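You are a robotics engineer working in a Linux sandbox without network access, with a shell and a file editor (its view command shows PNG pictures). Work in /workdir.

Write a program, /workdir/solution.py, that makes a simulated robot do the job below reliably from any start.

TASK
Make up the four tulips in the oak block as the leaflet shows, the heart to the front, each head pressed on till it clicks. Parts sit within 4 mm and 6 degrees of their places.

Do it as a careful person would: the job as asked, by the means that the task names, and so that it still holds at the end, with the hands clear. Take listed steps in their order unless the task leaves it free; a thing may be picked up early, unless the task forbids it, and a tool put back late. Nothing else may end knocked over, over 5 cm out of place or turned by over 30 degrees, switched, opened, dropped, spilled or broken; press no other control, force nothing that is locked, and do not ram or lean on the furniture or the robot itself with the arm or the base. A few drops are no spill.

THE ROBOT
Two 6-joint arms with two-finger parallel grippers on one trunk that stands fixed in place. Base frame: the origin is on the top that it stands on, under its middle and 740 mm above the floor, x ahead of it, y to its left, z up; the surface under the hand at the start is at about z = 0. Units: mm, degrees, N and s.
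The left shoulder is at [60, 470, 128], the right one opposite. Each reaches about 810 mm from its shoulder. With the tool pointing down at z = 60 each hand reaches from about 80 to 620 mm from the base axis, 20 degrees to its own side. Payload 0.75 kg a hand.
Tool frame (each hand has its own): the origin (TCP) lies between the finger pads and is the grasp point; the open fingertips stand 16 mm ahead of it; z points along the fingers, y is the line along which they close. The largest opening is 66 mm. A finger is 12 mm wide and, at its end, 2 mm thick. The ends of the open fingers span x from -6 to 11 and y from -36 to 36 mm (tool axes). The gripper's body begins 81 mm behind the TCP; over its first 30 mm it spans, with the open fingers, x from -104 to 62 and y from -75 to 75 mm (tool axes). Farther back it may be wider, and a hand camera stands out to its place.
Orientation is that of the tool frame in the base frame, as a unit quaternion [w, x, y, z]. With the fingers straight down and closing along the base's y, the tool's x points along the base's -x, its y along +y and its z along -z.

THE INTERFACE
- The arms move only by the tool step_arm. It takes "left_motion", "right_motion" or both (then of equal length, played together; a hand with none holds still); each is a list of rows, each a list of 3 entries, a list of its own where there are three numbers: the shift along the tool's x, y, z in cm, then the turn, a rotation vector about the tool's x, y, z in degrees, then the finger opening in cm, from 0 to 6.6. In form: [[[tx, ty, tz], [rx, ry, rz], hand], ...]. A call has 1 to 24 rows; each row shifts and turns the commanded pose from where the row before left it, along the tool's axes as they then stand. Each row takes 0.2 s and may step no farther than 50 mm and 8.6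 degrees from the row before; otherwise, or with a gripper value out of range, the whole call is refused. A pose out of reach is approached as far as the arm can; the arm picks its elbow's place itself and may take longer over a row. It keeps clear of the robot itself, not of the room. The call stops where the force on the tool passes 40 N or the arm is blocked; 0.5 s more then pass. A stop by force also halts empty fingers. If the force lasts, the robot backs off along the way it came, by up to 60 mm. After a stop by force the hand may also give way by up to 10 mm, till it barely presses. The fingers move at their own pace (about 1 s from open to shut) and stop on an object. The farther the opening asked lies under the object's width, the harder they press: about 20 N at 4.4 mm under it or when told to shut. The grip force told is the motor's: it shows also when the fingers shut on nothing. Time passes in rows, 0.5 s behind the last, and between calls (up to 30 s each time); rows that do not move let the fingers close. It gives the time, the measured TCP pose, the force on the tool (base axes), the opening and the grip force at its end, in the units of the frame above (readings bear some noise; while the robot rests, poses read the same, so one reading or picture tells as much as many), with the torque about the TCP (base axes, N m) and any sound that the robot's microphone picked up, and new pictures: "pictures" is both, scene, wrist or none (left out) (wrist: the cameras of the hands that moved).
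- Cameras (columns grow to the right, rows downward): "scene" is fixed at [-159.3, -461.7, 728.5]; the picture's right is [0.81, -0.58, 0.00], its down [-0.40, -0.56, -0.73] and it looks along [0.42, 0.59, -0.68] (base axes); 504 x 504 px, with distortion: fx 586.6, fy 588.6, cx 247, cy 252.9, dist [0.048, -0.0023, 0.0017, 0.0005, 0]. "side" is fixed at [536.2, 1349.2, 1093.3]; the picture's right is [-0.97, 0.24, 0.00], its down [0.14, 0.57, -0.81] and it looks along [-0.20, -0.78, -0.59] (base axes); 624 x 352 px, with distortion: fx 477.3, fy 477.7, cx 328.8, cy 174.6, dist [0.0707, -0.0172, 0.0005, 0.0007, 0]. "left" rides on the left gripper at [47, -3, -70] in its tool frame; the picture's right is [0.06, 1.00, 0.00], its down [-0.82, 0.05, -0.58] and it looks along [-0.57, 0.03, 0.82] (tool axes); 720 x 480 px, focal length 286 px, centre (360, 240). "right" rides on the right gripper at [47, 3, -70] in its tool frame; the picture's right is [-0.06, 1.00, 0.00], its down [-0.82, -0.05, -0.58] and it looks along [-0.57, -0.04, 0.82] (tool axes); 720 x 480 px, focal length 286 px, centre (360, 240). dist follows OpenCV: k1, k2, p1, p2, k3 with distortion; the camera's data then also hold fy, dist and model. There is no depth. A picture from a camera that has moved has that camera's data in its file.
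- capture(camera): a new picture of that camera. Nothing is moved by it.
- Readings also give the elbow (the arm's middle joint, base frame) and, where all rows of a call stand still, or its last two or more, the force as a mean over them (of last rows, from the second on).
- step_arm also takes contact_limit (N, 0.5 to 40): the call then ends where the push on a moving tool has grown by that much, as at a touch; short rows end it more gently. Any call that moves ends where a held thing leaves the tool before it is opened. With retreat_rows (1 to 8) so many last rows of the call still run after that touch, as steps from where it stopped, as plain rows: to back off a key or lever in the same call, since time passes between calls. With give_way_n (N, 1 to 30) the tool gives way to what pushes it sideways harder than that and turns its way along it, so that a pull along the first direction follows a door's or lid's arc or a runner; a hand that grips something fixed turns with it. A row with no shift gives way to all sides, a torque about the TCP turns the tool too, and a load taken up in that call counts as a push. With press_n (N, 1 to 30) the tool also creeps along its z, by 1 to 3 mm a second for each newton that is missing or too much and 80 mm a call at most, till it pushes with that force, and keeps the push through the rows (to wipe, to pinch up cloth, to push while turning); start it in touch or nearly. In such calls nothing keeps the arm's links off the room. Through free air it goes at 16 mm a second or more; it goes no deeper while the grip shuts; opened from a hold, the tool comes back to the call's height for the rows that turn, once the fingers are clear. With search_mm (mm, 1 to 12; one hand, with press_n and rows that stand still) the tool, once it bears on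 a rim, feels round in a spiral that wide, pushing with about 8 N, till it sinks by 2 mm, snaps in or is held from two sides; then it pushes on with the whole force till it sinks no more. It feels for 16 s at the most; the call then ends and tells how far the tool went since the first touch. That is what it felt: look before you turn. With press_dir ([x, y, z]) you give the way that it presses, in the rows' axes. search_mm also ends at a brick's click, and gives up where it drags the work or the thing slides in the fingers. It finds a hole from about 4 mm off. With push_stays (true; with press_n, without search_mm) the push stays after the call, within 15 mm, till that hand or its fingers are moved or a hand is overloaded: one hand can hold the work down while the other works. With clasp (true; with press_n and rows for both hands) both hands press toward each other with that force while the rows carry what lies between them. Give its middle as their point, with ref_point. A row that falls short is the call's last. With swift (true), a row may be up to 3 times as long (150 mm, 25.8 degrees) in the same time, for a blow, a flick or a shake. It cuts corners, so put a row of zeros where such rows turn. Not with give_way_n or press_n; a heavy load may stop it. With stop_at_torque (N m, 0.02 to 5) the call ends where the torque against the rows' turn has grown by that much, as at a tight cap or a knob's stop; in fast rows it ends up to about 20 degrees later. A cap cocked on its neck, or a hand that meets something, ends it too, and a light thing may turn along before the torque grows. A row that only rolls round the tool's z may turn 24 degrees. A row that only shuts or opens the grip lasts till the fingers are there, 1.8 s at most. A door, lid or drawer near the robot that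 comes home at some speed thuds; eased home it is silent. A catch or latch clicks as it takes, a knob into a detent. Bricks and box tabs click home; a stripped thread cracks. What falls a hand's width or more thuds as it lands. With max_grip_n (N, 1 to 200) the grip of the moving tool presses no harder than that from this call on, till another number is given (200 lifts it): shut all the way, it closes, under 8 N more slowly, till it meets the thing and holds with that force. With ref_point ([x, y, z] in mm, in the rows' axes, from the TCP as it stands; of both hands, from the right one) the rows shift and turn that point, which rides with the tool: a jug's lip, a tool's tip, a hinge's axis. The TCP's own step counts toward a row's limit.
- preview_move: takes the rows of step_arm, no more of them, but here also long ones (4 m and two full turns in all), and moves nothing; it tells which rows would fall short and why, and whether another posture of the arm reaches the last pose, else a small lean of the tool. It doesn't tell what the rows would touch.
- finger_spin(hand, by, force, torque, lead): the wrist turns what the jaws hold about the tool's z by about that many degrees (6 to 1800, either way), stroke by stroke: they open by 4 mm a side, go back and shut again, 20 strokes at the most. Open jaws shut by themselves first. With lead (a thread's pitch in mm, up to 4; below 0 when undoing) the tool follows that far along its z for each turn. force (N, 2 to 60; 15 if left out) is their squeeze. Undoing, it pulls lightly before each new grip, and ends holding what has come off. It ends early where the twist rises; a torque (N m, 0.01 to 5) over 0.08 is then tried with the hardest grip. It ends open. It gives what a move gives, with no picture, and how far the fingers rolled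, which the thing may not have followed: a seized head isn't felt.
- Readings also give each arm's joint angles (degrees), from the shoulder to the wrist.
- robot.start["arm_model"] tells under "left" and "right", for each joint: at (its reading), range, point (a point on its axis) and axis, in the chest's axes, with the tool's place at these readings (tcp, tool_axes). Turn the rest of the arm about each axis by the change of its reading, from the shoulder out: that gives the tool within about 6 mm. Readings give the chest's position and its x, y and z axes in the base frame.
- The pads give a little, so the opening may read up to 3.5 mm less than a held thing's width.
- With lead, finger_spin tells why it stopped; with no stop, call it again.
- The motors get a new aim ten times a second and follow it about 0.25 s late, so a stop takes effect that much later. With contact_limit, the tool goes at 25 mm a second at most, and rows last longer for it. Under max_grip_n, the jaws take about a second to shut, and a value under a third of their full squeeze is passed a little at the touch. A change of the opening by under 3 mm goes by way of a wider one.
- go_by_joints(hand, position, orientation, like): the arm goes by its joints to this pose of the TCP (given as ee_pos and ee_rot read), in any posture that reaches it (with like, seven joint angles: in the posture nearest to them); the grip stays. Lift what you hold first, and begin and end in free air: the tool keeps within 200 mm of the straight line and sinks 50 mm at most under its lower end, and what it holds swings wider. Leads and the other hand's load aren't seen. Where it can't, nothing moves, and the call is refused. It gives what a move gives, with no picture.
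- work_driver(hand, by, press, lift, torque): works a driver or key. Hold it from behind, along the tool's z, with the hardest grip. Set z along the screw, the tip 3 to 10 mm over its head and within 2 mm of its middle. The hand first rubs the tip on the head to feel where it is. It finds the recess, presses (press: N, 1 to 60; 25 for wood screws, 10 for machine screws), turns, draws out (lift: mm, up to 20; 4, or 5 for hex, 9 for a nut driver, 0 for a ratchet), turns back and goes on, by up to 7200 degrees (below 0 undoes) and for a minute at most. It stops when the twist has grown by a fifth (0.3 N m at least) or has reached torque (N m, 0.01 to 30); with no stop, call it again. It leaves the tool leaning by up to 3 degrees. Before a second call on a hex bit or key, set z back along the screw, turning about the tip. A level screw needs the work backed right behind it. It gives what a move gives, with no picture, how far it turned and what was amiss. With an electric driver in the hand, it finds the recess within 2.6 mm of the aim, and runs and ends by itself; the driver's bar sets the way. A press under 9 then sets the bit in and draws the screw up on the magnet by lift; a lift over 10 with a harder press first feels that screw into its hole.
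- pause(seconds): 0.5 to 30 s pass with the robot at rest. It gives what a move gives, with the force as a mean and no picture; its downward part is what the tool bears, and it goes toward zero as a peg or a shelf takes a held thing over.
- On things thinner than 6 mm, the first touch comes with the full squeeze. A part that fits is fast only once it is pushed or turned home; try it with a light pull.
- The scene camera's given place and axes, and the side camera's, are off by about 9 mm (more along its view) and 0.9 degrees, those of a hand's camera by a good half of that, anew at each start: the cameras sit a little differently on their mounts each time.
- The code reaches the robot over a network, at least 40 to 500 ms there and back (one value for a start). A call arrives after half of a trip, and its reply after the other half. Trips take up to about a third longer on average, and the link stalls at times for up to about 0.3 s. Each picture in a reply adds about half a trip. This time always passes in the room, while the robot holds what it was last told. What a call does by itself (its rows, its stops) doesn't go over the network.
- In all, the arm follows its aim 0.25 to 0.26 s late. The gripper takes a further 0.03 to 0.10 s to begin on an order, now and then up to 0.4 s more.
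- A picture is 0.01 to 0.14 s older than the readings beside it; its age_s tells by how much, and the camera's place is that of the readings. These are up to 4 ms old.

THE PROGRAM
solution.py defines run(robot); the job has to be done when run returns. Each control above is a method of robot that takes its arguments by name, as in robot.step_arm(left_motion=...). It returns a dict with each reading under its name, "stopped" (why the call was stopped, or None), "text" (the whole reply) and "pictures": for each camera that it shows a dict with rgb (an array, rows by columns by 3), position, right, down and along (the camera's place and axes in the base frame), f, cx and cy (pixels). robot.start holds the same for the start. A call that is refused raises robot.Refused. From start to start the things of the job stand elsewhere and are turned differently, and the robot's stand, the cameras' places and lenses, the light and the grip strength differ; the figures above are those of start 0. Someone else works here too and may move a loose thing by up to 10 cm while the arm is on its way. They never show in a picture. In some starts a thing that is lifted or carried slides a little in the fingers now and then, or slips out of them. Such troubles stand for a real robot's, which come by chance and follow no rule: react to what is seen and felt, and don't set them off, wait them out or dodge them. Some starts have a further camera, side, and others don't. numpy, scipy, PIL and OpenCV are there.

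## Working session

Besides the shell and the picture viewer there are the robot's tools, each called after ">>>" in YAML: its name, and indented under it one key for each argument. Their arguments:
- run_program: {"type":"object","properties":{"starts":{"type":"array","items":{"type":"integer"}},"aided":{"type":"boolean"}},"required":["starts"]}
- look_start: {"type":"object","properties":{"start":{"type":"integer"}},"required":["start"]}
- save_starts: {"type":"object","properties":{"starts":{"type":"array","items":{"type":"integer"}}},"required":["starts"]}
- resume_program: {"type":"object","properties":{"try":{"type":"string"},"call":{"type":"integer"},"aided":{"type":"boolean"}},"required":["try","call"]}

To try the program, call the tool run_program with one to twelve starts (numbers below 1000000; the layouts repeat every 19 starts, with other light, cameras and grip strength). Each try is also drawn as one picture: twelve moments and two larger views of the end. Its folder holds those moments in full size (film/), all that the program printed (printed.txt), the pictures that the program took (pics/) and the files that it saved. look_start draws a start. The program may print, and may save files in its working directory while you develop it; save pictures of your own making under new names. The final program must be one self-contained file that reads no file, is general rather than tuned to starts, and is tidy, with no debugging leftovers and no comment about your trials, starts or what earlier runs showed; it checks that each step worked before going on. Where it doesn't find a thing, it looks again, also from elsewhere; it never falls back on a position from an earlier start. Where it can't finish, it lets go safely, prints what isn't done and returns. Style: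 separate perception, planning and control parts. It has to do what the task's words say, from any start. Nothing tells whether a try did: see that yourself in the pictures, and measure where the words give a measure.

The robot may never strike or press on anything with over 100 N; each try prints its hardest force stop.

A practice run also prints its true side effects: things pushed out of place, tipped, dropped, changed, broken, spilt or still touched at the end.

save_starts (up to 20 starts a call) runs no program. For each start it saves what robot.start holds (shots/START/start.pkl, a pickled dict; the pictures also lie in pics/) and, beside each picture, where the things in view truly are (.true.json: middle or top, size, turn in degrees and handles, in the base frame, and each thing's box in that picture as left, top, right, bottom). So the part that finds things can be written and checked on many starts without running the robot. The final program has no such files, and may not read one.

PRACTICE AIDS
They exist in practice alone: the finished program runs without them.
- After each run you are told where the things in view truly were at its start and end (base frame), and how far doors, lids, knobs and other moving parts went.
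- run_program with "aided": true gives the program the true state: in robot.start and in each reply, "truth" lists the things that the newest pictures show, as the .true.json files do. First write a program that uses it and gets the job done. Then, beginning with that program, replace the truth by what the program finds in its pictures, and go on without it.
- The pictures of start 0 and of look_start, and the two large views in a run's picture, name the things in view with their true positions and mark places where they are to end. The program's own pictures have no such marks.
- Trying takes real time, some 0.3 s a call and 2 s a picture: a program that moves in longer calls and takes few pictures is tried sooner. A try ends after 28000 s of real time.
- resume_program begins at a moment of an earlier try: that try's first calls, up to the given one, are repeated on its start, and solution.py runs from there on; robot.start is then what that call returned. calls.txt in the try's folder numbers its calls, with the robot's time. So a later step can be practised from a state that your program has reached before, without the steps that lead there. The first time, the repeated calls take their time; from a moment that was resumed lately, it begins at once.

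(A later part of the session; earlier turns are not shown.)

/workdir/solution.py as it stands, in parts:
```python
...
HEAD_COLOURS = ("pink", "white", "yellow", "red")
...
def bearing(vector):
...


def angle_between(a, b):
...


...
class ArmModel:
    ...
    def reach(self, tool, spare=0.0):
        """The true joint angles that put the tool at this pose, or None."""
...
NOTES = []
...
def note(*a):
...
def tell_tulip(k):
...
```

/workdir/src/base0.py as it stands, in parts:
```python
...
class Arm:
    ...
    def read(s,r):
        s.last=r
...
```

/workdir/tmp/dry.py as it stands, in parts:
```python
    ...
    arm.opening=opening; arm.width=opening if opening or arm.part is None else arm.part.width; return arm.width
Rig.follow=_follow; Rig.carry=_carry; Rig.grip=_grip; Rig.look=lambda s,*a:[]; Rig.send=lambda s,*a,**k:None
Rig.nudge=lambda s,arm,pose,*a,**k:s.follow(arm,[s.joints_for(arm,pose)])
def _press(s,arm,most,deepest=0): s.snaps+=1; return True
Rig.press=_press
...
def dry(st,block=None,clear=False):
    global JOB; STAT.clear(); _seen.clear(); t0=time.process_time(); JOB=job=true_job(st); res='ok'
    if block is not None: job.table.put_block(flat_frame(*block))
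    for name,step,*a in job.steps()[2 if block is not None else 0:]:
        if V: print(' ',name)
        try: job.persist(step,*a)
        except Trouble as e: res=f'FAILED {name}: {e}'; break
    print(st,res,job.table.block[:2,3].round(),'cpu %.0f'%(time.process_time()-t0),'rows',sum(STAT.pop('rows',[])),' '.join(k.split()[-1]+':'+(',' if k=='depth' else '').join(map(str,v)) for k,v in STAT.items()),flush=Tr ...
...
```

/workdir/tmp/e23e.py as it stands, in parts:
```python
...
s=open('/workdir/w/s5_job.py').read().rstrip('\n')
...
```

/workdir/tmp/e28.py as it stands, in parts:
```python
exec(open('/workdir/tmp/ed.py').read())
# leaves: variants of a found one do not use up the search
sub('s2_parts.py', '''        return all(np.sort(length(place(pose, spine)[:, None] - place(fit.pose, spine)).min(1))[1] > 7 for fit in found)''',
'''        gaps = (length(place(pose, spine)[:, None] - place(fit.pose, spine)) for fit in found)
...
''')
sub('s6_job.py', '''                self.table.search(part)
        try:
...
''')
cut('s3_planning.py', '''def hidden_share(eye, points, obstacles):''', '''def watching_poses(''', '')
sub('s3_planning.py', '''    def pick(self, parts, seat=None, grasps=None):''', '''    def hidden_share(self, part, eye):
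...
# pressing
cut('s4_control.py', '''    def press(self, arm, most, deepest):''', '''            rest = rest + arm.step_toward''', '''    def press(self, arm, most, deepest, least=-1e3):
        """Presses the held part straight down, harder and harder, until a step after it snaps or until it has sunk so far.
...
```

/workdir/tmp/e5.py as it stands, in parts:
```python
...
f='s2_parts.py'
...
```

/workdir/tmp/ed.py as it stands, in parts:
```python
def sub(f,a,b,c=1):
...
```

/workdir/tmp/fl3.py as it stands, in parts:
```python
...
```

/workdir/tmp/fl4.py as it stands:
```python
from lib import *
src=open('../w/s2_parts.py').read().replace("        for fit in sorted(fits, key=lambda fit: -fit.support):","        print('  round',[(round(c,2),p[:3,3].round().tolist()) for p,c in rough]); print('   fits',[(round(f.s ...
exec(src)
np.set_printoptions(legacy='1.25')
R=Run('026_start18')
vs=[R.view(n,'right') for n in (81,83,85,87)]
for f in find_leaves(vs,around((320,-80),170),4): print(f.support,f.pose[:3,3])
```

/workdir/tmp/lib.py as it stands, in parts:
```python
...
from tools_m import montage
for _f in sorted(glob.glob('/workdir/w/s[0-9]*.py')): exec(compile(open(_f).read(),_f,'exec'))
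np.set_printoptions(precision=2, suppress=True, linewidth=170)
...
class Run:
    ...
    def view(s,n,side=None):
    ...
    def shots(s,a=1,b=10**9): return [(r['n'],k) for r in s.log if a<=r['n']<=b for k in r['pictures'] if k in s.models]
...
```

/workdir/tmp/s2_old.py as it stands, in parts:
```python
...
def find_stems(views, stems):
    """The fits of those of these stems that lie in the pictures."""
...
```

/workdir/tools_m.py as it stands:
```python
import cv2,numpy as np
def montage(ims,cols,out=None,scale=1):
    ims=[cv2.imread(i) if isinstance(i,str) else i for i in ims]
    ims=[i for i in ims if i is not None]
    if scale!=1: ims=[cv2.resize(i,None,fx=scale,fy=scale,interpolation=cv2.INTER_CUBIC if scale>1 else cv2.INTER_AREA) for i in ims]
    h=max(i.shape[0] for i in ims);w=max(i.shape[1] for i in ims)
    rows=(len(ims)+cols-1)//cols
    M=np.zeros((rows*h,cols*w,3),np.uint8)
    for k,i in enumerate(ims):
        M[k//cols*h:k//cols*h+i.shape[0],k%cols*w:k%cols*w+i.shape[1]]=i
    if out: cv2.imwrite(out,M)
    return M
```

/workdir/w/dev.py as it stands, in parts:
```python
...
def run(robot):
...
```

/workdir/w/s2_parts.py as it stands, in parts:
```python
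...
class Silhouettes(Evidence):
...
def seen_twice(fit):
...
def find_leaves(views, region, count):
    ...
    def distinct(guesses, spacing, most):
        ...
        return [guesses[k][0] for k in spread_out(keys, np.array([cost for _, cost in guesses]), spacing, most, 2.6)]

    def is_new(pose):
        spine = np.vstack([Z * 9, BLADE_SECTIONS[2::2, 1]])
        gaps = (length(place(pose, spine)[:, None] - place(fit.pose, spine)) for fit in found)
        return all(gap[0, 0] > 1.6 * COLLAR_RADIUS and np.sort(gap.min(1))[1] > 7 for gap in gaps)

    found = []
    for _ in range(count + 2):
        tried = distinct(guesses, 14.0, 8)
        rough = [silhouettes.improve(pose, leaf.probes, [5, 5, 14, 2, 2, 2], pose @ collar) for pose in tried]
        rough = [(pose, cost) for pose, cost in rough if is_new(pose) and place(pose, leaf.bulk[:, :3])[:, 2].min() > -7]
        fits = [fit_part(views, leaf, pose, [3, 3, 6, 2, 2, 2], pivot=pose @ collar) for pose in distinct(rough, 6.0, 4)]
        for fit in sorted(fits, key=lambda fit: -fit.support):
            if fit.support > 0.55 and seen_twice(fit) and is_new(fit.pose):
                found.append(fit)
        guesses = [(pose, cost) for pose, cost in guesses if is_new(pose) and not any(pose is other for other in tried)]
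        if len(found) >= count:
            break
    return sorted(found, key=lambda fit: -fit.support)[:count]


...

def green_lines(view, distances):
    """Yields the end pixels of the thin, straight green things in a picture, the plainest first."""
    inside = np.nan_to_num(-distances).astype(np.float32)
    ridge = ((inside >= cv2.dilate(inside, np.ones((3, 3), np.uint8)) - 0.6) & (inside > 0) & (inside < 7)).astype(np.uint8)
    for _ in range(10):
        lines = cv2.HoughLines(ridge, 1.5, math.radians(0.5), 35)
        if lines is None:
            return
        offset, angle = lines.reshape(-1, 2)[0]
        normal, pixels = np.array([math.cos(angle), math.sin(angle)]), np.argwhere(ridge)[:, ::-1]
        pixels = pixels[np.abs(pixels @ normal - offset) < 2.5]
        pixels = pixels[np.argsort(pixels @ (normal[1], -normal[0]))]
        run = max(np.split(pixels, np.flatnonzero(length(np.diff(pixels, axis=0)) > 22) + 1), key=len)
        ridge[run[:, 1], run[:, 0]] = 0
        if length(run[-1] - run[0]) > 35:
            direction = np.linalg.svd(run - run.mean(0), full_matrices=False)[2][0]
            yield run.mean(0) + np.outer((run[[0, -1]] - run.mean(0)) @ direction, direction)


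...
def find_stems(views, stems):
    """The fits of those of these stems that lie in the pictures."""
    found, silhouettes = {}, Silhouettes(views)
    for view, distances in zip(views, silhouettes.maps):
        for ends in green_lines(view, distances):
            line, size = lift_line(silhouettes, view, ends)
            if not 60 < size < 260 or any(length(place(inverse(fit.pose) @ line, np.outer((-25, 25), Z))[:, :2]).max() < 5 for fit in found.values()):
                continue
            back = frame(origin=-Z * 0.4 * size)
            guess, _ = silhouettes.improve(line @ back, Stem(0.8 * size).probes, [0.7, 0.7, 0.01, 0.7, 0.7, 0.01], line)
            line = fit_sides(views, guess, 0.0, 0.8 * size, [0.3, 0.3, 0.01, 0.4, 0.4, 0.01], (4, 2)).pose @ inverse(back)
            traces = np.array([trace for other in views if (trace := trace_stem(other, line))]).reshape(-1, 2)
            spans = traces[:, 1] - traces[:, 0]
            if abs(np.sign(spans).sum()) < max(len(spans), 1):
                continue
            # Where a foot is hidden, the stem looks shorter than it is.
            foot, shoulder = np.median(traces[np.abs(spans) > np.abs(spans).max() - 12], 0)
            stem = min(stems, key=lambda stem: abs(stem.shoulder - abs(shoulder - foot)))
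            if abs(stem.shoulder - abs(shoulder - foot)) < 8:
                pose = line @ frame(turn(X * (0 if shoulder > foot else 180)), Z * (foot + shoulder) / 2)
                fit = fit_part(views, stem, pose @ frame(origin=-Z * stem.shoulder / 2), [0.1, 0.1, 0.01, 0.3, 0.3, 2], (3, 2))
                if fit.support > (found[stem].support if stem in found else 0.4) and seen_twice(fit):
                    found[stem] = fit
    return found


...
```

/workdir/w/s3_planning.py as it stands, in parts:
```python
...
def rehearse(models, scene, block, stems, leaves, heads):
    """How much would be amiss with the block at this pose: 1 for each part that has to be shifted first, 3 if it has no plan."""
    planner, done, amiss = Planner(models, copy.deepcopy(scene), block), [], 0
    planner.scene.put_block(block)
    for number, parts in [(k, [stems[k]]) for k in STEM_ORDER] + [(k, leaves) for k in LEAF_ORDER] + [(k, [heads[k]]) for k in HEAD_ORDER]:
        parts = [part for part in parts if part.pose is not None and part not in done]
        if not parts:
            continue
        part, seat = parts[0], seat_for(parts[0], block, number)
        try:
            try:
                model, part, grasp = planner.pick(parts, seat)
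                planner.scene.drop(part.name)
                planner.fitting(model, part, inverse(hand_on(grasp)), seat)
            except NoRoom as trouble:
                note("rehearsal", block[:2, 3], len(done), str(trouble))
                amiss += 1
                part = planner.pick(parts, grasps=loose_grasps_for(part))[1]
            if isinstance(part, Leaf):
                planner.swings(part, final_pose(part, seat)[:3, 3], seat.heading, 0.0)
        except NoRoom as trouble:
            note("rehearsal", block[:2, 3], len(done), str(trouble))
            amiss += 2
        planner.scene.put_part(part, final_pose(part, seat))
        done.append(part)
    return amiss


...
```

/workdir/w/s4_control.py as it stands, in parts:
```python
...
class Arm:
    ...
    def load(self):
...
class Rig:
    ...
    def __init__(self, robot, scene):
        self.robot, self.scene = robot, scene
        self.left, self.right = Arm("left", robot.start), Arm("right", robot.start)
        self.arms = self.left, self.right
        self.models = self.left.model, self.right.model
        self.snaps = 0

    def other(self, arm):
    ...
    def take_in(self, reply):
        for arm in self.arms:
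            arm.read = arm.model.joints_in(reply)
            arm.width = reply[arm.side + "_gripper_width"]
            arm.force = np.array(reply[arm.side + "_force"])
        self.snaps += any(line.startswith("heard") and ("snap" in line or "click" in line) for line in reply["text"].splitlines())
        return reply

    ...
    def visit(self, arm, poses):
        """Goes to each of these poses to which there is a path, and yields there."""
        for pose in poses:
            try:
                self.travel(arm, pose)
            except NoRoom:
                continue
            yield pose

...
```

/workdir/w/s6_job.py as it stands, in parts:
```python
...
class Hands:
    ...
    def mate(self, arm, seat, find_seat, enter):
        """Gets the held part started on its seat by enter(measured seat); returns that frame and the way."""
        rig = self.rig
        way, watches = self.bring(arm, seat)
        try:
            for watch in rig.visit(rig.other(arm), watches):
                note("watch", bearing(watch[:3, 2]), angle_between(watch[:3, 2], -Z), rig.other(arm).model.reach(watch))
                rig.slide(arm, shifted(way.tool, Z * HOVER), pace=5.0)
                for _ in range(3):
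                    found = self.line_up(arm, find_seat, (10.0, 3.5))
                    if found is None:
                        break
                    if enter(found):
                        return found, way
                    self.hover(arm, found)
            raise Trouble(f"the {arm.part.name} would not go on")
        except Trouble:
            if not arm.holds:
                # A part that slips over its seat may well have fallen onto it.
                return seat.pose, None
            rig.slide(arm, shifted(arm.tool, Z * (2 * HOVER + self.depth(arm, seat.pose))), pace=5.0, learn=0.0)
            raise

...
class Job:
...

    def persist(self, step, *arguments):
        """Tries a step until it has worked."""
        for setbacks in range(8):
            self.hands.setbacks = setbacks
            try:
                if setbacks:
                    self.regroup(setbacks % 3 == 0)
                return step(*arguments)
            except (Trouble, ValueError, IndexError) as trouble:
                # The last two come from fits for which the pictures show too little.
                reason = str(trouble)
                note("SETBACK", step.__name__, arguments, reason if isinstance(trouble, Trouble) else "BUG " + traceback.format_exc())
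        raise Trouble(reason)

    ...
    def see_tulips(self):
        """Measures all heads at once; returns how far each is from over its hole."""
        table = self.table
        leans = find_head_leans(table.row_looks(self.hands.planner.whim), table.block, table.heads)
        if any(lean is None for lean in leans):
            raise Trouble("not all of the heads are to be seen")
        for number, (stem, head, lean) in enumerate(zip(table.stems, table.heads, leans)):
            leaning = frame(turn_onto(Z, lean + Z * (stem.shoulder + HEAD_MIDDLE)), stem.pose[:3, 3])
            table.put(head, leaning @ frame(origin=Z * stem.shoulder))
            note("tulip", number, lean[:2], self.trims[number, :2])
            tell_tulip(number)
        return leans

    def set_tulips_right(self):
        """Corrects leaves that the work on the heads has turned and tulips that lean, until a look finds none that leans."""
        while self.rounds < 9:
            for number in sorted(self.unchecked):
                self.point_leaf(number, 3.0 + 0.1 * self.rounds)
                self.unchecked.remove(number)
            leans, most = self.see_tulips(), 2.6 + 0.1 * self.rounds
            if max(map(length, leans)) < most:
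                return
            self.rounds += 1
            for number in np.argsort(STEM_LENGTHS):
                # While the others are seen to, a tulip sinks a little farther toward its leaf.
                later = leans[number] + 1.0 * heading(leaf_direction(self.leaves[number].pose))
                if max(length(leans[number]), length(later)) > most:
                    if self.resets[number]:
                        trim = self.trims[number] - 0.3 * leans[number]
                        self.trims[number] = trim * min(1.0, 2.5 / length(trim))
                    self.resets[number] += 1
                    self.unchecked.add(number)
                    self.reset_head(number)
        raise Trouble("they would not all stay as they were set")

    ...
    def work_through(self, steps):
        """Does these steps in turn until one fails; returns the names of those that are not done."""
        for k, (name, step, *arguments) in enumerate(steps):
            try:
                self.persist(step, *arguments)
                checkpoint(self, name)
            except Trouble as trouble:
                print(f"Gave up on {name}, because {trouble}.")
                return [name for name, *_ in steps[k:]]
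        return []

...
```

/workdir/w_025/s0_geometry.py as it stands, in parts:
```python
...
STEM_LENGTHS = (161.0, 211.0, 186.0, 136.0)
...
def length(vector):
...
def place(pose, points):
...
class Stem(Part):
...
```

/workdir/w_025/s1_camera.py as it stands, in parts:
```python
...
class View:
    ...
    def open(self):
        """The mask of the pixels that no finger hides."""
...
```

```bash
cd /workdir/tmp && python3 fl4.py | cut -c1-330
```

```text
  round [(0.63, [326.0, -64.0, 22.0]), (0.67, [326.0, -63.0, 20.0]), (0.69, [325.0, -67.0, 24.0]), (0.69, [357.0, -55.0, 12.0]), (0.72, [399.0, -135.0, 17.0]), (0.69, [325.0, -67.0, 24.0]), (0.71, [401.0, -137.0, 13.0]), (0.77, [402.0, -135.0, 9.0])]
   fits [(0.75, [327.0, -65.0, 19.0]), (0.46, [326.0, -67.0, 23.0]), (0.83, [357.0, -56.0, 12.0]), (0.49, [326.0, -67.0, 22.0])]
  round [(0.7, [400.0, -135.0, 14.0]), (0.73, [401.0, -134.0, 10.0]), (0.74, [402.0, -135.0, 11.0]), (1.03, [403.0, -138.0, 13.0]), (0.75, [399.0, -135.0, 18.0]), (0.97, [401.0, -130.0, 13.0])]
   fits [(0.63, [400.0, -135.0, 11.0]), (0.63, [400.0, -135.0, 11.0]), (0.3, [402.0, -133.0, 15.0]), (0.34, [404.0, -137.0, 8.0])]
  round []
   fits []
  round []
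   fits []
  round []
   fits []
  round []
   fits []
0.8338368580060423 [357.36 -56.24  12.06]
0.7478991596638656 [326.87 -65.13  18.86]
0.6299212598425197 [ 400.22 -135.32   11.04]
```

```bash
cd /workdir && python3 - <<'EOF'
exec(open('/workdir/tmp/ed.py').read())
sub('s2_parts.py','''    for _ in range(count + 2):
        tried = distinct(guesses, 14.0, 8)''','''    for spacing in (14.0, 14.0, 60.0, 14.0, 35.0, 100.0, 14.0, 60.0):
        tried = distinct(guesses, spacing, 8)''')
sub('s2_parts.py','fit.support > 0.55 and seen_twice(fit) and is_new','fit.support > 0.58 and seen_twice(fit) and is_new')
sub('s6_job.py','2.6 + 0.1 * self.rounds','2.4 + 0.1 * self.rounds')
EOF
cd tmp; python3 fl3.py 026_start18 026_start10 022_start8 021_start7 022_start15 026_start17 022_start11 026_start14; sed -n '/^def green_mask/,/^class Evidence/p' ../w/s2_parts.py
```

```text
026_start18 0.83/3 0.75/3 0.72/3 0.63/2 (3s) | 0.85/3 0.75/3 0.63/2 (5s) | 0.80/1 0.69/2 0.66/3 (5s) | 0.60/53 (4s)
026_start10 0.91/3 0.89/3 0.85/2 0.74/2 (3s) | 0.84/5 0.83/6 0.82/13 0.64/12 (2s)
022_start8 0.89/6 0.87/4 0.85/5 0.74/5 (2s) | 0.88/9 0.85/5 0.81/7 0.67/5 (5s)
021_start7 0.98/5 0.98/5 0.98/6 0.97/5 (2s) | 0.97/4 0.93/4 0.89/7 0.86/9 (3s)
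022_start15 0.93/7 0.93/6 0.92/6 0.83/6 (2s) | 0.98/9 0.94/8 0.93/9 0.85/7 (2s)
026_start17 0.94/3 0.93/4 0.93/3 0.91/2 (2s) | 0.96/4 0.96/4 0.95/5 0.67/6 (3s)
022_start11 0.93/3 0.91/3 0.88/3 0.86/3 (2s) | 0.95/3 0.93/2 0.91/3 0.90/2 (5s)
026_start14 0.97/3 0.93/3 0.91/2 0.89/3 (2s) | 0.92/2 0.89/3 0.86/3 0.86/3 (2s)
def green_mask(view):
    """The pixels of green parts, with their glints and bores, and with the sides that warm light turns olive."""
    red, green, blue = np.moveaxis(view.colour, -1, 0)
    mask, olive = is_green(view.colour).astype(np.uint8), (blue < 0.44 * green) & (green > 0.8 * red) & (red < 150)
    for _ in range(3):
        mask |= cv2.dilate(mask, np.ones((3, 3), np.uint8)) & olive
    mask = cv2.morphologyEx(mask, cv2.MORPH_CLOSE, np.ones((2, 2), np.uint8))
    _, labels, stats, _ = cv2.connectedComponentsWithStats(1 - mask, connectivity=4)
    return (mask > 0) | (stats[:, cv2.CC_STAT_AREA] < 150)[labels]


class Evidence:
```

```bash
cd /workdir/tmp && cat > st3.py <<'EOF'
from lib import *
if os.environ.get('OLD'): exec(open('s2_old.py').read())
for d in sys.argv[1:]:
    R=Run(d); ck=[n[0] for n in R.notes if n[1]=='CHECKPOINT'][0]
    S=[s for s in R.shots(R.ncal+1,ck) if s[1]=='left'][3:6]
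    tr=np.array([t['centre'] for t in R.log[0]['truth'] if t['name'].endswith(' stem')])
    F=find_stems([R.view(*x) for x in S],[Stem(s) for s in STEM_LENGTHS])
    print(d,' '.join('%d:%.2f/%.0f'%(s.size,f.support,length(tr-place(f.pose,Z*s.size/2)).min()) for s,f in F.items()),flush=True)
EOF
L="026_start18 026_start10 026_start17 026_start14 022_start8 022_start15 021_start7"; (python3 st3.py $L > a.txt 2>&1 & OLD=1 python3 st3.py $L > b.txt 2>&1; wait); paste -d'\n' a.txt b.txt
```

```text
026_start18 211:0.87/3 186:0.89/3 161:0.87/1 136:0.87/2
026_start18 211:0.87/3 186:0.89/3 161:0.87/1 136:0.86/2
026_start10 186:0.86/2 211:0.87/3 161:0.86/2 136:0.89/2
026_start10 186:0.87/2 211:0.86/3 161:0.86/2 136:0.89/2
026_start17 211:0.90/4 161:0.93/3 186:0.90/5 136:0.90/4
026_start17 211:0.90/4 161:0.93/3 186:0.90/5 136:0.90/4
026_start14 186:0.82/1 211:0.83/1 161:0.85/1 136:0.78/1
026_start14 186:0.82/1 211:0.83/1 161:0.85/1 136:0.77/1
022_start8 211:0.87/5 186:0.90/4 161:0.86/4 136:0.87/4
022_start8 211:0.87/5 186:0.90/4 161:0.86/4 136:0.87/4
022_start15 211:0.87/5 186:0.92/4 161:0.89/6 136:0.86/5
022_start15 211:0.87/5 186:0.92/4 161:0.89/6 136:0.86/5
021_start7 186:0.83/3 211:0.84/3 136:0.88/3 161:0.86/3
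021_start7 186:0.83/3 211:0.84/3 136:0.88/3 161:0.86/3
```

```bash
cd /workdir && python3 - <<'EOF'
exec(open('/workdir/tmp/ed.py').read())
sub('s3_planning.py','''            except NoRoom as trouble:
                note("rehearsal", block[:2, 3], len(done), str(trouble))
''','''            except NoRoom:
''')
sub('s3_planning.py','''        except NoRoom as trouble:
            note("rehearsal", block[:2, 3], len(done), str(trouble))
''','''        except NoRoom:
''')
sub('s6_job.py','''            for watch in rig.visit(rig.other(arm), watches):
                note("watch", bearing(watch[:3, 2]), angle_between(watch[:3, 2], -Z), rig.other(arm).model.reach(watch))
''','''            for _ in rig.visit(rig.other(arm), watches):
                note("watch")
''')
sub('s6_job.py','''    def persist(self, step, *arguments):
        """Tries a step until it has worked."""''','''    def persist(self, name, step, *arguments):
        """Tries a step until it has worked, and reports the setbacks."""''')
sub('s6_job.py','''                reason = str(trouble)
''','''                reason = str(trouble)
                print(f"Setback at {self.rig.time:.0f} s with {name}: {reason}")
''')
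sub('s6_job.py','self.persist(step, *arguments)\n','self.persist(name, step, *arguments)\n                print(f"Done at {self.rig.time:.0f} s: {name}")\n')
sub('s4_control.py','        self.snaps = 0\n','        self.snaps, self.time = 0, 0.0\n')
sub('s4_control.py','''        self.snaps += any(''','''        self.time = reply["time_s"]
        self.snaps += any(''')
EOF
cat > final.py <<'EOF'
"""Builds the clean solution.py from w/ and lists unused names."""
import ast, glob, re, builtins, collections
src = ''.join(open(f).read() for f in sorted(glob.glob('/workdir/w/s[0-9]*.py')))
src = re.sub(r'^ *(note|NOTES\.append|tell|tell_leaf|tell_tulip|checkpoint)\(.*\n', '', src, flags=re.M)
open('/workdir/solution.py', 'w').write(src)
tree = ast.parse(src)
loads = collections.Counter(n.id for n in ast.walk(tree) if isinstance(n, ast.Name) and isinstance(n.ctx, ast.Load))
attrs = collections.Counter(n.attr for n in ast.walk(tree) if isinstance(n, ast.Attribute) and isinstance(n.ctx, ast.Load))
stores = {n.id for n in ast.walk(tree) if isinstance(n, ast.Name) and isinstance(n.ctx, ast.Store)} | {n.arg for n in ast.walk(tree) if isinstance(n, ast.arg)}
defs = {n.name for n in ast.walk(tree) if isinstance(n, (ast.FunctionDef, ast.ClassDef, ast.ExceptHandler)) and n.name}
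imports = {(a.asname or a.name).split('.')[0] for n in ast.walk(tree) if isinstance(n, (ast.Import, ast.ImportFrom)) for a in n.names}
print('undefined', set(loads) - stores - defs - imports - set(dir(builtins)))
print('unused', {n for n in stores | defs | imports if not loads[n] and not attrs[n] and not n.startswith('_')})
print('unread attributes', {n.attr for n in ast.walk(tree) if isinstance(n, ast.Attribute) and isinstance(n.ctx, ast.Store)} - set(attrs))
for f in ast.walk(tree):
    if isinstance(f, ast.FunctionDef):
        names = [n for n in ast.walk(f) if isinstance(n, ast.Name)]
        idle = ({n.id for n in names if isinstance(n.ctx, ast.Store)} | {a.arg for a in f.args.args}) - {n.id for n in names if isinstance(n.ctx, ast.Load)}
        idle = {n for n in idle if not n.startswith('_') and n != 'self'}
        if idle: print('idle in', f.name, idle)
print(len(src.splitlines()), 'lines; longest', max(map(len, src.splitlines())))
EOF
python3 final.py; sed -n 1,40p solution.py; grep -nE "start [0-9]|trial|run [0-9]|earlier|debug" solution.py; grep -n "time_s" runs/026_start14/calls.txt | head -2; head -5 runs/026_start14/calls.txt | cut -c1-200; cd tmp; python3 -c "
import pickle
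L=pickle.load(open('../runs/026_start14/log.pkl','rb'))['log']; print(all('time_s' in r for r in L), {r['call'] for r in L})"
```

```text
undefined set()
unused set()
unread attributes {'force'}
idle in green_lines {'view'}
idle in see_tulips {'number'}
3096 lines; longest 151
"""Make up four tulips in the oak block with a two-armed robot.

The file has five parts: geometry, perception, planning, control and the job itself.
Lengths are in mm, angles in degrees; a pose is a 4 x 4 matrix in the robot's base frame.
"""
import copy
import functools
import heapq
import itertools
import math
from collections import namedtuple

import cv2
import numpy as np
from scipy.ndimage import map_coordinates
from scipy.spatial import ConvexHull
from scipy.spatial.transform import Rotation

cv2.setNumThreads(1)

# =============================================================================================
# Geometry: the parts, the leaflet's design and the robot
# =============================================================================================

# The block's frame: x to the right and y to the back as seen from the heart, z up from the table.
BLOCK_HALF = np.array([110.0, 40.0])
BLOCK_TOP, HOLE_DEPTH = 44.0, 32.0
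HOLES = np.array([[x, 0.0, BLOCK_TOP] for x in (-81, -27, 27, 81)])
HEART = np.array([0.0, -25.0, BLOCK_TOP])
HEART_TO_FRONT = -90.0

# The leaflet's design, hole by hole from the left.
STEM_LENGTHS = (161.0, 211.0, 186.0, 136.0)
LEAF_DIRECTIONS = (125.0, 240.0, 300.0, 55.0)
HEAD_COLOURS = ("pink", "white", "yellow", "red")
# The holes in the order in which they get their stems, leaves and heads.
STEM_ORDER, LEAF_ORDER, HEAD_ORDER = (0, 1, 2, 3), (0, 1, 3, 2), (0, 1, 3, 2)

X, Y, Z = np.eye(3)

1 4.5 s step_arm
2 8.8 s step_arm
3 9.7 s step_arm
4 14.0 s step_arm
5 14.9 s step_arm
True {'step_arm', 'start'}
```

```bash
cd /workdir && python3 - <<'EOF'
exec(open('/workdir/tmp/ed.py').read())
sub('s2_parts.py','def green_lines(view, distances):','def green_lines(distances):')
sub('s2_parts.py','in green_lines(view, distances):','in green_lines(distances):')
sub('s6_job.py','for number, (stem, head, lean) in enumerate(zip(table.stems, table.heads, leans)):','for stem, head, lean in zip(table.stems, table.heads, leans):')
sub('s6_job.py','''            note("tulip", number, lean[:2], self.trims[number, :2])
            tell_tulip(number)''','''            note("tulip", HEAD_COLOURS.index(head.colour), lean[:2])
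            tell_tulip(HEAD_COLOURS.index(head.colour))''')
sub('/workdir/final.py',"open('/workdir/solution.py', 'w')","src = re.sub(r'^ *(self|arm)\\.force = .*\\n', '', src, flags=re.M)\nopen('/workdir/solution.py', 'w')")
import pickle
L=pickle.load(open('runs/022_start15/log.pkl','rb'))['log']+pickle.load(open('runs/022_start11/log.pkl','rb'))['log']; print(all('time_s' in r for r in L), {r['call'] for r in L})
EOF
python3 final.py; sed -i 's/job.persist(step,\*a)/job.persist(name,step,*a)/' tmp/dry.py; sed -i 's/^Rig.follow=_follow; /Hands.see_again=lambda *a:None\nRig.follow=_follow; /; s/def _press(s,arm,most,deepest=0)/def _press(s,arm,most,deepest=0,least=0)/' tmp/dry.py; ./build.sh; cp -r w w_027; sed -n '/def see_again/,/def lift/p' w/s6_job.py; sed -n '/def press(/,/def relax/p' w/s4_control.py
```

```text
True {'start', 'step_arm', 'pause'}
undefined set()
unused set()
unread attributes set()
3094 lines; longest 151
    def see_again(self, arm, part, grasp):
        """Corrects a part's pose from just before it. One that others hide, or that a search has found there anew, may go unseen."""
        view, spot = self.rig.look(arm), place(part.pose, Z * grasp.height)
        fit = find_again(view, part)
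        moved, hidden = length(place(fit.pose, Z * grasp.height) - spot), self.planner.hidden_share(part, view.eye)
        note("again", fit.support, moved, fit.pose, hidden)
        if fit.support > 0.4 and moved < (6.0 if hidden < 0.4 else 3.0):
            self.table.put(part, fit.pose)
        elif not part.fitted and hidden < 0.4 and all(length(spot - other) > 4.0 for other in self.doubted):
            self.doubted.append(spot)
            self.table.put(part, None)
            raise Trouble(f"the {part.name} is no longer where it was")

    def grasp(self, arm, part, grasp):
        rig = self.rig
        rig.prepare(arm, part.width + 14.0)
        rig.travel(arm, backed(part.pose @ hand_on(grasp), APPROACH))
        self.see_again(arm, part, grasp)
        tool = part.pose @ hand_on(grasp)
        rig.slide(arm, backed(tool, 30), backed(tool, 8))
        rig.settle(arm, tool, 1.0, weights=(1.0, 1.0, 1.0))
        if grasp.depth == FINGER_TIPS:
            # The fingers go on until their tips touch what the part lies on.
            rig.slide(arm, backed(tool, -4.0), pace=2.0, learn=0.0)
        arm.part, arm.held, arm.source = part, inverse(hand_on(grasp._replace(aside=0.0))), None
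        width = rig.grip(arm, 0.0, 20.0)
        note("gripped", width, arm.tool[:3, 3] - tool[:3, 3])
        if not 0.6 * part.width < width < part.width + 4:
            self.let_go(arm)
            self.table.put(part, part.pose if part.fitted else None)
            raise Trouble(f"the fingers missed the {part.name}")
        self.table.put(part, None)

    def lift(self, model, part, grasp):
    def press(self, arm, most, deepest, least=-1e3):
        """Presses the held part straight down, harder and harder, until a step after it snaps or until it has sunk so far.

        It gives up on a part that has not sunk by the least under a firm push.
        """
        before, rest, start, snapped = self.snaps, arm.aim, place(arm.tool, arm.foot), False
        for force in np.arange(2.5, most + 0.1, 2.5):
            gone = place(arm.tool, arm.foot) - start
            if snapped or -gone[2] > deepest or force > 13.0 and -gone[2] < least:
                break
            snapped = self.snaps > before
            rest = rest + arm.step_toward(self.joints_for(arm, shifted(arm.tool, gone * (-0.7, -0.7, 0.0))), arm.foot, (1.0, 1.0, 0.7))
            aim = rest + arm.strain(arm.joints, -Z * force, arm.foot)
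            self.send({arm: [aim + arm.WIGGLE, aim]})
            note("press", force, place(arm.tool, arm.foot) - start, arm.force, self.snaps - before)

    def relax(self, arm):
```

```bash
cd /workdir && python3 - <<'EOF'
exec(open('/workdir/tmp/ed.py').read())
sub('s6_job.py','all(length(spot - other) > 4.0 for other in self.doubted)','all(length(part.last_seen - other) > 4.0 for other in self.doubted)')
sub('s6_job.py','self.doubted.append(spot)','self.doubted.append(part.last_seen)')
EOF
./build.sh
```

```text
(no output)
```

>>> run_program:
  starts: [48,52,41,54]

```text
start 48: the program ran to its end; ended at 3700 s after 1339 calls; force stops 0; side effects: none; picture: runs/027_start48/film.png
truly, at the start (base frame, mm): oak block middle [286.0, 116.0, 22.0], turned -124.0 degrees; short stem middle [333.0, 261.0, 21.0], turned -89.0 degrees; tulip leaf middle [315.0, -64.0, 17.0], turned 111.0 degrees; longest stem middle [331.0, 341.0, 21.0], turned -89.0 degrees; tulip leaf middle [345.0, -135.0, 51.0], turned -75.0 degrees; long stem middle [331.0, 381.0, 21.0], turned -89.0 degrees; tulip leaf middle [403.0, -51.0, 13.0], turned -146.0 degrees; shortest stem middle [332.0, 301.0, 21.0], turned -89.0 degrees; tulip leaf middle [408.0, -118.0, 51.0], turned -75.0 degrees; pink tulip head middle [204.0, -172.0, 39.0], turned 105.0 degrees; white tulip head middle [251.0, -91.0, 39.0], turned 105.0 degrees; yellow tulip head middle [187.0, -108.0, 39.0], turned 105.0 degrees; red tulip head middle [268.0, -154.0, 39.0], turned 105.0 degrees; peg board middle [291.0, -114.0, 13.0], turned -75.0 degrees; stem rest middle [329.0, 321.0, 12.0], turned -89.0 degrees; leaflet middle [553.0, 177.0, 133.0], turned -89.0 degrees
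truly, at the end (base frame, mm): oak block middle [233.0, 80.0, 22.0], turned -90.0 degrees; short stem middle [234.0, 161.0, 93.0], turned 118.0 degrees; tulip leaf middle [245.0, 169.0, 84.0], turned -53.0 degrees; longest stem middle [233.0, 107.0, 118.0], turned 108.0 degrees; tulip leaf middle [244.0, -9.0, 85.0], turned -125.0 degrees; long stem middle [232.0, 53.0, 105.0], turned 81.0 degrees; tulip leaf middle [220.0, 47.0, 85.0], turned 118.0 degrees; shortest stem middle [232.0, -1.0, 80.0], turned 122.0 degrees; tulip leaf middle [221.0, 114.0, 85.0], turned 62.0 degrees; pink tulip head middle [235.0, 162.0, 195.0], turned -150.0 degrees; white tulip head middle [233.0, 108.0, 245.0], turned 10.0 degrees; yellow tulip head middle [233.0, 51.0, 221.0], turned -5.0 degrees; red tulip head middle [231.0, -1.0, 170.0], turned -78.0 degrees; folded pink t-shirt middle [265.0, -420.0, 30.0], turned -89.0 degrees; folded pink t-shirt middle [273.0, -417.0, 10.0], turned -91.0 degrees; stem rest middle [329.0, 321.0, 12.0], turned -89.0 degrees
Done at 264 s: looking over the table
Done at 475 s: turning the block
Done at 579 s: stem 1
Done at 661 s: stem 2
Done at 745 s: stem 3
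Done at 826 s: stem 4
Done at 1016 s: leaf 1
Setback at 1115 s with leaf 2: the leaf 2 would not go on
Done at 1508 s: leaf 2
Done at 1827 s: leaf 4
Setback at 1868 s with leaf 3: there is no room to grasp the leaf 4
Done at 2229 s: leaf 3
Setback at 2386 s with the pink head: the pink head is not in its place
Setback at 2501 s with the pink head: the pink head would not go on
Done at 2567 s: the pink head
Setback at 2684 s with the white head: the white head would not go on
Done at 2751 s: the white head
Done at 2859 s: the red head
Done at 2960 s: the yellow head
Done at 3695 s: setting the tulips right
The four tulips are made up.

start 52: the program ran to its end; ended at 3285 s after 1091 calls; force stops 0; side effects: none; picture: runs/027_start52/film.png
truly, at the start (base frame, mm): oak block middle [295.0, 50.0, 22.0], turned 138.0 degrees; short stem middle [292.0, 189.0, 21.0], turned -97.0 degrees; tulip leaf middle [370.0, -138.0, 51.0], turned -75.0 degrees; longest stem middle [302.0, 268.0, 21.0], turned -97.0 degrees; tulip leaf middle [388.0, -201.0, 51.0], turned -75.0 degrees; long stem middle [307.0, 308.0, 21.0], turned -97.0 degrees; tulip leaf middle [434.0, -120.0, 51.0], turned -75.0 degrees; shortest stem middle [297.0, 229.0, 21.0], turned -97.0 degrees; tulip leaf middle [451.0, -184.0, 51.0], turned -75.0 degrees; pink tulip head middle [244.0, -258.0, 39.0], turned 77.0 degrees; white tulip head middle [293.0, -157.0, 39.0], turned 105.0 degrees; yellow tulip head middle [230.0, -175.0, 39.0], turned 105.0 degrees; red tulip head middle [311.0, -221.0, 39.0], turned 105.0 degrees; stem rest middle [296.0, 250.0, 12.0], turned -97.0 degrees; peg board middle [334.0, -181.0, 13.0], turned -75.0 degrees; leaflet middle [626.0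, 111.0, 133.0], turned -92.0 degrees
truly, at the end (base frame, mm): oak block middle [321.0, 12.0, 22.0], turned -91.0 degrees; short stem middle [322.0, 93.0, 93.0], turned 141.0 degrees; tulip leaf middle [309.0, -22.0, 85.0], turned 117.0 degrees; longest stem middle [323.0, 39.0, 118.0], turned -114.0 degrees; tulip leaf middle [311.0, 46.0, 85.0], turned 59.0 degrees; long stem middle [322.0, -16.0, 105.0], turned -55.0 degrees; tulip leaf middle [332.0, -78.0, 84.0], turned -125.0 degrees; shortest stem middle [321.0, -70.0, 80.0], turned -87.0 degrees; tulip leaf middle [333.0, 100.0, 85.0], turned -52.0 degrees; pink tulip head middle [323.0, 93.0, 195.0], turned -163.0 degrees; white tulip head middle [325.0, 38.0, 245.0], turned 5.0 degrees; yellow tulip head middle [323.0, -17.0, 220.0], turned -72.0 degrees; red tulip head middle [324.0, -72.0, 171.0], turned -61.0 degrees; folded pink t-shirt middle [315.0, -470.0, 30.0], turned -89.0 degrees; folded pink t-shirt middle [323.0, -467.0, 10.0], turned -91.0 degrees; stem rest middle [296.0, 250.0, 12.0], turned -97.0 degrees
Done at 270 s: looking over the table
Done at 517 s: turning the block
Done at 611 s: stem 1
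Done at 718 s: stem 2
Done at 835 s: stem 3
Done at 938 s: stem 4
Done at 1234 s: leaf 1
Done at 1490 s: leaf 2
Done at 1691 s: leaf 4
Done at 1966 s: leaf 3
Done at 2056 s: the pink head
Done at 2191 s: the white head
Done at 2293 s: the red head
Done at 2434 s: the yellow head
Done at 3280 s: setting the tulips right
The four tulips are made up.

start 41: the program ran to its end; ended at 4087 s after 1454 calls; force stops 1, the hardest at 42 N; side effects: none; picture: runs/027_start41/film.png
truly, at the start (base frame, mm): oak block middle [382.0, 86.0, 22.0], turned 114.0 degrees; short stem middle [344.0, 236.0, 21.0], turned -87.0 degrees; tulip leaf middle [302.0, -95.0, 6.0], turned -96.0 degrees; longest stem middle [339.0, 315.0, 21.0], turned -87.0 degrees; tulip leaf middle [295.0, -202.0, 51.0], turned -100.0 degrees; long stem middle [337.0, 355.0, 21.0], turned -87.0 degrees; tulip leaf middle [371.0, -148.0, 51.0], turned -100.0 degrees; shortest stem middle [342.0, 276.0, 21.0], turned -87.0 degrees; tulip leaf middle [360.0, -213.0, 51.0], turned -100.0 degrees; pink tulip head middle [152.0, -177.0, 39.0], turned 80.0 degrees; white tulip head middle [228.0, -123.0, 39.0], turned 80.0 degrees; yellow tulip head middle [163.0, -112.0, 39.0], turned 80.0 degrees; red tulip head middle [233.0, -175.0, 39.0], turned 71.0 degrees; peg board middle [255.0, -161.0, 13.0], turned -100.0 degrees; stem rest middle [337.0, 296.0, 12.0], turned -87.0 degrees; leaflet middle [618.0, 197.0, 133.0], turned -89.0 degrees
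truly, at the end (base frame, mm): oak block middle [362.0, 38.0, 22.0], turned -92.0 degrees; short stem middle [365.0, 118.0, 93.0], turned 128.0 degrees; tulip leaf middle [349.0, 5.0, 85.0], turned 117.0 degrees; longest stem middle [363.0, 64.0, 118.0], turned -99.0 degrees; tulip leaf middle [371.0, -52.0, 84.0], turned -127.0 degrees; long stem middle [361.0, 11.0, 105.0], turned -109.0 degrees; tulip leaf middle [352.0, 73.0, 85.0], turned 58.0 degrees; shortest stem middle [360.0, -44.0, 80.0], turned -92.0 degrees; tulip leaf middle [376.0, 126.0, 85.0], turned -57.0 degrees; pink tulip head middle [364.0, 118.0, 195.0], turned 142.0 degrees; white tulip head middle [362.0, 64.0, 246.0], turned -130.0 degrees; yellow tulip head middle [362.0, 11.0, 220.0], turned 4.0 degrees; red tulip head middle [362.0, -44.0, 170.0], turned -97.0 degrees; folded pink t-shirt middle [315.0, -420.0, 30.0], turned -89.0 degrees; folded pink t-shirt middle [323.0, -417.0, 10.0], turned -91.0 degrees; stem rest middle [337.0, 296.0, 12.0], turned -87.0 degrees
Done at 455 s: looking over the table
Done at 699 s: turning the block
Done at 788 s: stem 1
Done at 937 s: stem 2
Done at 1042 s: stem 3
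Done at 1156 s: stem 4
Done at 1474 s: leaf 1
Done at 1671 s: leaf 2
Done at 1903 s: leaf 4
Setback at 1929 s with leaf 3: stopped in row 4 (right hand): the force on the tool passed its limit at 42 N (the readings are from after the stop); the commanded pose is now the measured one
Setback at 1971 s with leaf 3: there is no room to grasp the leaf 4
Setback at 2094 s with leaf 3: the leaf 4 would not go on
Done at 2694 s: leaf 3
Done at 2825 s: the pink head
Done at 2939 s: the white head
Done at 3031 s: the red head
Done at 3128 s: the yellow head
Done at 4082 s: setting the tulips right
The four tulips are made up.

start 54: the program ran to its end; ended at 2690 s after 981 calls; force stops 0; side effects: none; picture: runs/027_start54/film.png
truly, at the start (base frame, mm): oak block middle [302.0, -81.0, 22.0], turned -4.0 degrees; short stem middle [323.0, 181.0, 21.0], turned -53.0 degrees; tulip leaf middle [308.0, -218.0, 17.0], turned -28.0 degrees; longest stem middle [275.0, 245.0, 21.0], turned -53.0 degrees; tulip leaf middle [307.0, -267.0, 19.0], turned -99.0 degrees; long stem middle [251.0, 277.0, 21.0], turned -53.0 degrees; tulip leaf middle [400.0, -235.0, 11.0], turned 3.0 degrees; shortest stem middle [299.0, 213.0, 21.0], turned -53.0 degrees; tulip leaf middle [369.0, -288.0, 51.0], turned -99.0 degrees; pink tulip head middle [160.0, -257.0, 39.0], turned 82.0 degrees; white tulip head middle [235.0, -201.0, 39.0], turned 82.0 degrees; yellow tulip head middle [170.0, -192.0, 39.0], turned 82.0 degrees; red tulip head middle [225.0, -266.0, 39.0], turned 82.0 degrees; leaflet middle [604.0, 30.0, 133.0], turned -90.0 degrees; stem rest middle [284.0, 228.0, 12.0], turned -53.0 degrees; peg board middle [263.0, -238.0, 13.0], turned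 -98.0 degrees
truly, at the end (base frame, mm): oak block middle [349.0, 2.0, 22.0], turned -89.0 degrees; short stem middle [349.0, 82.0, 93.0], turned -178.0 degrees; tulip leaf middle [361.0, 90.0, 85.0], turned -53.0 degrees; longest stem middle [350.0, 28.0, 118.0], turned -118.0 degrees; tulip leaf middle [362.0, -89.0, 84.0], turned -125.0 degrees; long stem middle [350.0, -25.0, 105.0], turned -54.0 degrees; tulip leaf middle [337.0, -32.0, 85.0], turned 119.0 degrees; shortest stem middle [351.0, -80.0, 80.0], turned -102.0 degrees; tulip leaf middle [338.0, 36.0, 85.0], turned 59.0 degrees; pink tulip head middle [350.0, 81.0, 195.0], turned 175.0 degrees; white tulip head middle [352.0, 28.0, 245.0], turned -99.0 degrees; yellow tulip head middle [350.0, -27.0, 220.0], turned 120.0 degrees; red tulip head middle [353.0, -82.0, 170.0], turned -109.0 degrees; folded pink t-shirt middle [315.0, -520.0, 30.0], turned -89.0 degrees; stem rest middle [285.0, 227.0, 12.0], turned -53.0 degrees; peg board middle [263.0, -238.0, 13.0], turned -98.0 degrees
Done at 250 s: looking over the table
Done at 388 s: turning the block
Done at 479 s: stem 1
Done at 554 s: stem 2
Done at 658 s: stem 3
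Done at 757 s: stem 4
Done at 944 s: leaf 1
Done at 1182 s: leaf 2
Setback at 1203 s with leaf 4: the leaf 3 is no longer where it was
Done at 1445 s: leaf 4
Setback at 1493 s with leaf 3: there is no room to grasp the leaf 4
Done at 1815 s: leaf 3
Done at 1891 s: the pink head
Done at 1977 s: the white head
Done at 2060 s: the red head
Done at 2155 s: the yellow head
Done at 2686 s: setting the tulips right
The four tulips are made up.
```

```bash
cd /workdir; cat > tmp/end.py <<'EOF'
"""Errors in the block's frame from the 'truly, at the end' line of a run."""
import sys,re,glob,numpy as np
def parse(line): return [(m[0].strip(),np.array([float(x) for x in m[1].split(',')]),float(m[2])) for m in re.findall(r'([a-z -]+) middle \[([^\]]+)\], turned (-?[\d.]+)',line)]
def report(line):
    T=parse(line); by=lambda n:[t for t in T if t[0]==n]
    b=by('oak block')[0]; a=np.radians(b[2]); out=['yaw %.0f'%b[2]]
    # the block's yaw is rounded; the stems' row gives it better
    for k,(x,st,hd,d) in enumerate(zip((-81,-27,27,81),('short','longest','long','shortest'),('pink','white','yellow','red'),(125,240,300,55))):
        hole=b[1][:2]+x*np.array([np.cos(a),np.sin(a)]); L=(161,211,186,136)[k]
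        s=by(st+' stem'); h=by(hd+' tulip head'); l=[t for t in by('tulip leaf') if np.linalg.norm(t[1][:2]-hole)<22]
        out.append('%s: stem %s head %s leaf %s'%(hd[:3],'%.1f'%np.linalg.norm(s[0][1]-np.r_[hole,12+L/2]) if s else '-','%.1f'%np.linalg.norm(h[0][1]-np.r_[hole,34+L]) if h else '-','%+.0f deg z%.0f'%((l[0][2]+90-b[2]-d+180)%360-180,l[0][1][2]) if l else '-'))
    return ' | '.join(out)
if __name__=='__main__':
    for line in sys.stdin:
        if line.strip(): print(line.split(':')[0],report(line))
EOF
ls runs/027_start48; grep -l "truly" runs/027_start48/* 2>/dev/null; python3 tmp/end.py <<'EOF'
48: oak block middle [233.0, 80.0, 22.0], turned -90.0 degrees; short stem middle [234.0, 161.0, 93.0], turned 118.0 degrees; tulip leaf middle [245.0, 169.0, 84.0], turned -53.0 degrees; longest stem middle [233.0, 107.0, 118.0], turned 108.0 degrees; tulip leaf middle [244.0, -9.0, 85.0], turned -125.0 degrees; long stem middle [232.0, 53.0, 105.0], turned 81.0 degrees; tulip leaf middle [220.0, 47.0, 85.0], turned 118.0 degrees; shortest stem middle [232.0, -1.0, 80.0], turned 122.0 degrees; tulip leaf middle [221.0, 114.0, 85.0], turned 62.0 degrees; pink tulip head middle [235.0, 162.0, 195.0], turned -150.0 degrees; white tulip head middle [233.0, 108.0, 245.0], turned 10.0 degrees; yellow tulip head middle [233.0, 51.0, 221.0], turned -5.0 degrees; red tulip head middle [231.0, -1.0, 170.0], turned -78.0 degrees
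52: oak block middle [321.0, 12.0, 22.0], turned -91.0 degrees; short stem middle [322.0, 93.0, 93.0], turned 141.0 degrees; tulip leaf middle [309.0, -22.0, 85.0], turned 117.0 degrees; longest stem middle [323.0, 39.0, 118.0], turned -114.0 degrees; tulip leaf middle [311.0, 46.0, 85.0], turned 59.0 degrees; long stem middle [322.0, -16.0, 105.0], turned -55.0 degrees; tulip leaf middle [332.0, -78.0, 84.0], turned -125.0 degrees; shortest stem middle [321.0, -70.0, 80.0], turned -87.0 degrees; tulip leaf middle [333.0, 100.0, 85.0], turned -52.0 degrees; pink tulip head middle [323.0, 93.0, 195.0], turned -163.0 degrees; white tulip head middle [325.0, 38.0, 245.0], turned 5.0 degrees; yellow tulip head middle [323.0, -17.0, 220.0], turned -72.0 degrees; red tulip head middle [324.0, -72.0, 171.0], turned -61.0 degrees
41: oak block middle [362.0, 38.0, 22.0], turned -92.0 degrees; short stem middle [365.0, 118.0, 93.0], turned 128.0 degrees; tulip leaf middle [349.0, 5.0, 85.0], turned 117.0 degrees; longest stem middle [363.0, 64.0, 118.0], turned -99.0 degrees; tulip leaf middle [371.0, -52.0, 84.0], turned -127.0 degrees; long stem middle [361.0, 11.0, 105.0], turned -109.0 degrees; tulip leaf middle [352.0, 73.0, 85.0], turned 58.0 degrees; shortest stem middle [360.0, -44.0, 80.0], turned -92.0 degrees; tulip leaf middle [376.0, 126.0, 85.0], turned -57.0 degrees; pink tulip head middle [364.0, 118.0, 195.0], turned 142.0 degrees; white tulip head middle [362.0, 64.0, 246.0], turned -130.0 degrees; yellow tulip head middle [362.0, 11.0, 220.0], turned 4.0 degrees; red tulip head middle [362.0, -44.0, 170.0], turned -97.0 degrees
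54: oak block middle [349.0, 2.0, 22.0], turned -89.0 degrees; short stem middle [349.0, 82.0, 93.0], turned -178.0 degrees; tulip leaf middle [361.0, 90.0, 85.0], turned -53.0 degrees; longest stem middle [350.0, 28.0, 118.0], turned -118.0 degrees; tulip leaf middle [362.0, -89.0, 84.0], turned -125.0 degrees; long stem middle [350.0, -25.0, 105.0], turned -54.0 degrees; tulip leaf middle [337.0, -32.0, 85.0], turned 119.0 degrees; shortest stem middle [351.0, -80.0, 80.0], turned -102.0 degrees; tulip leaf middle [338.0, 36.0, 85.0], turned 59.0 degrees; pink tulip head middle [350.0, 81.0, 195.0], turned 175.0 degrees; white tulip head middle [352.0, 28.0, 245.0], turned -99.0 degrees; yellow tulip head middle [350.0, -27.0, 220.0], turned 120.0 degrees; red tulip head middle [353.0, -82.0, 170.0], turned -109.0 degrees
EOF
for s in 48 52 41 54; do grep " tulip " runs/027_start$s/notes.txt | tail -4 | cut -d' ' -f4- | paste -sd' '; grep -c " tulip 0" runs/027_start$s/notes.txt; grep "end cpu" runs/027_start$s/notes.txt; done
```

```text
calls.txt
ck_1046.pkl
ck_1091.pkl
ck_1338.pkl
ck_152.pkl
ck_183.pkl
ck_215.pkl
ck_249.pkl
ck_280.pkl
ck_343.pkl
ck_527.pkl
ck_638.pkl
ck_771.pkl
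ck_88.pkl
ck_909.pkl
ck_993.pkl
film
film.png
log.pkl
notes.txt
pics
printed.txt
solution.py
48 yaw -90 | pin: stem 1.1 head 2.2 leaf +2 deg z84 | whi: stem 0.5 head 1.0 leaf +2 deg z85 | yel: stem 1.0 head 2.2 leaf -2 deg z85 | red: stem 1.0 head 2.0 leaf +0 deg z85
52 yaw -91 | pin: stem 0.6 head 0.6 leaf +4 deg z85 | whi: stem 1.6 head 3.7 leaf +0 deg z85 | yel: stem 1.8 head 3.2 leaf -2 deg z85 | red: stem 1.7 head 5.4 leaf +1 deg z84
41 yaw -92 | pin: stem 1.1 head 1.3 leaf +0 deg z85 | whi: stem 1.1 head 1.7 leaf +0 deg z85 | yel: stem 0.1 head 0.9 leaf -1 deg z85 | red: stem 1.3 head 3.0 leaf +0 deg z84
54 yaw -89 | pin: stem 1.8 head 3.1 leaf +1 deg z85 | whi: stem 1.8 head 3.6 leaf -2 deg z85 | yel: stem 0.5 head 2.1 leaf -2 deg z85 | red: stem 1.2 head 4.0 leaf -1 deg z84
0 [2.07 1.31] 1 [0.51 0.59] 2 [ 0.63 -0.59] 3 [-0.82 -0.5 ]
3
1339 t3700 end cpu 871.04 MB 233 wall 5931.53
0 [-0.35  1.13] 1 [ 2.63 -0.27] 2 [ 0.82 -0.93] 3 [ 2.21 -1.38]
4
1091 t3285 end cpu 500.66 MB 232 wall 4748.14
0 [-1.22 -0.29] 1 [-0.15 -0.11] 2 [0.65 1.47] 3 [2.3  0.14]
4
1454 t4087 end cpu 667.90 MB 253 wall 6089.19
0 [ 1.46 -0.48] 1 [ 2.22 -0.9 ] 2 [-1.09 -0.39] 3 [ 1.69 -1.2 ]
3
981 t2690 end cpu 374.93 MB 231 wall 3972.07
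```

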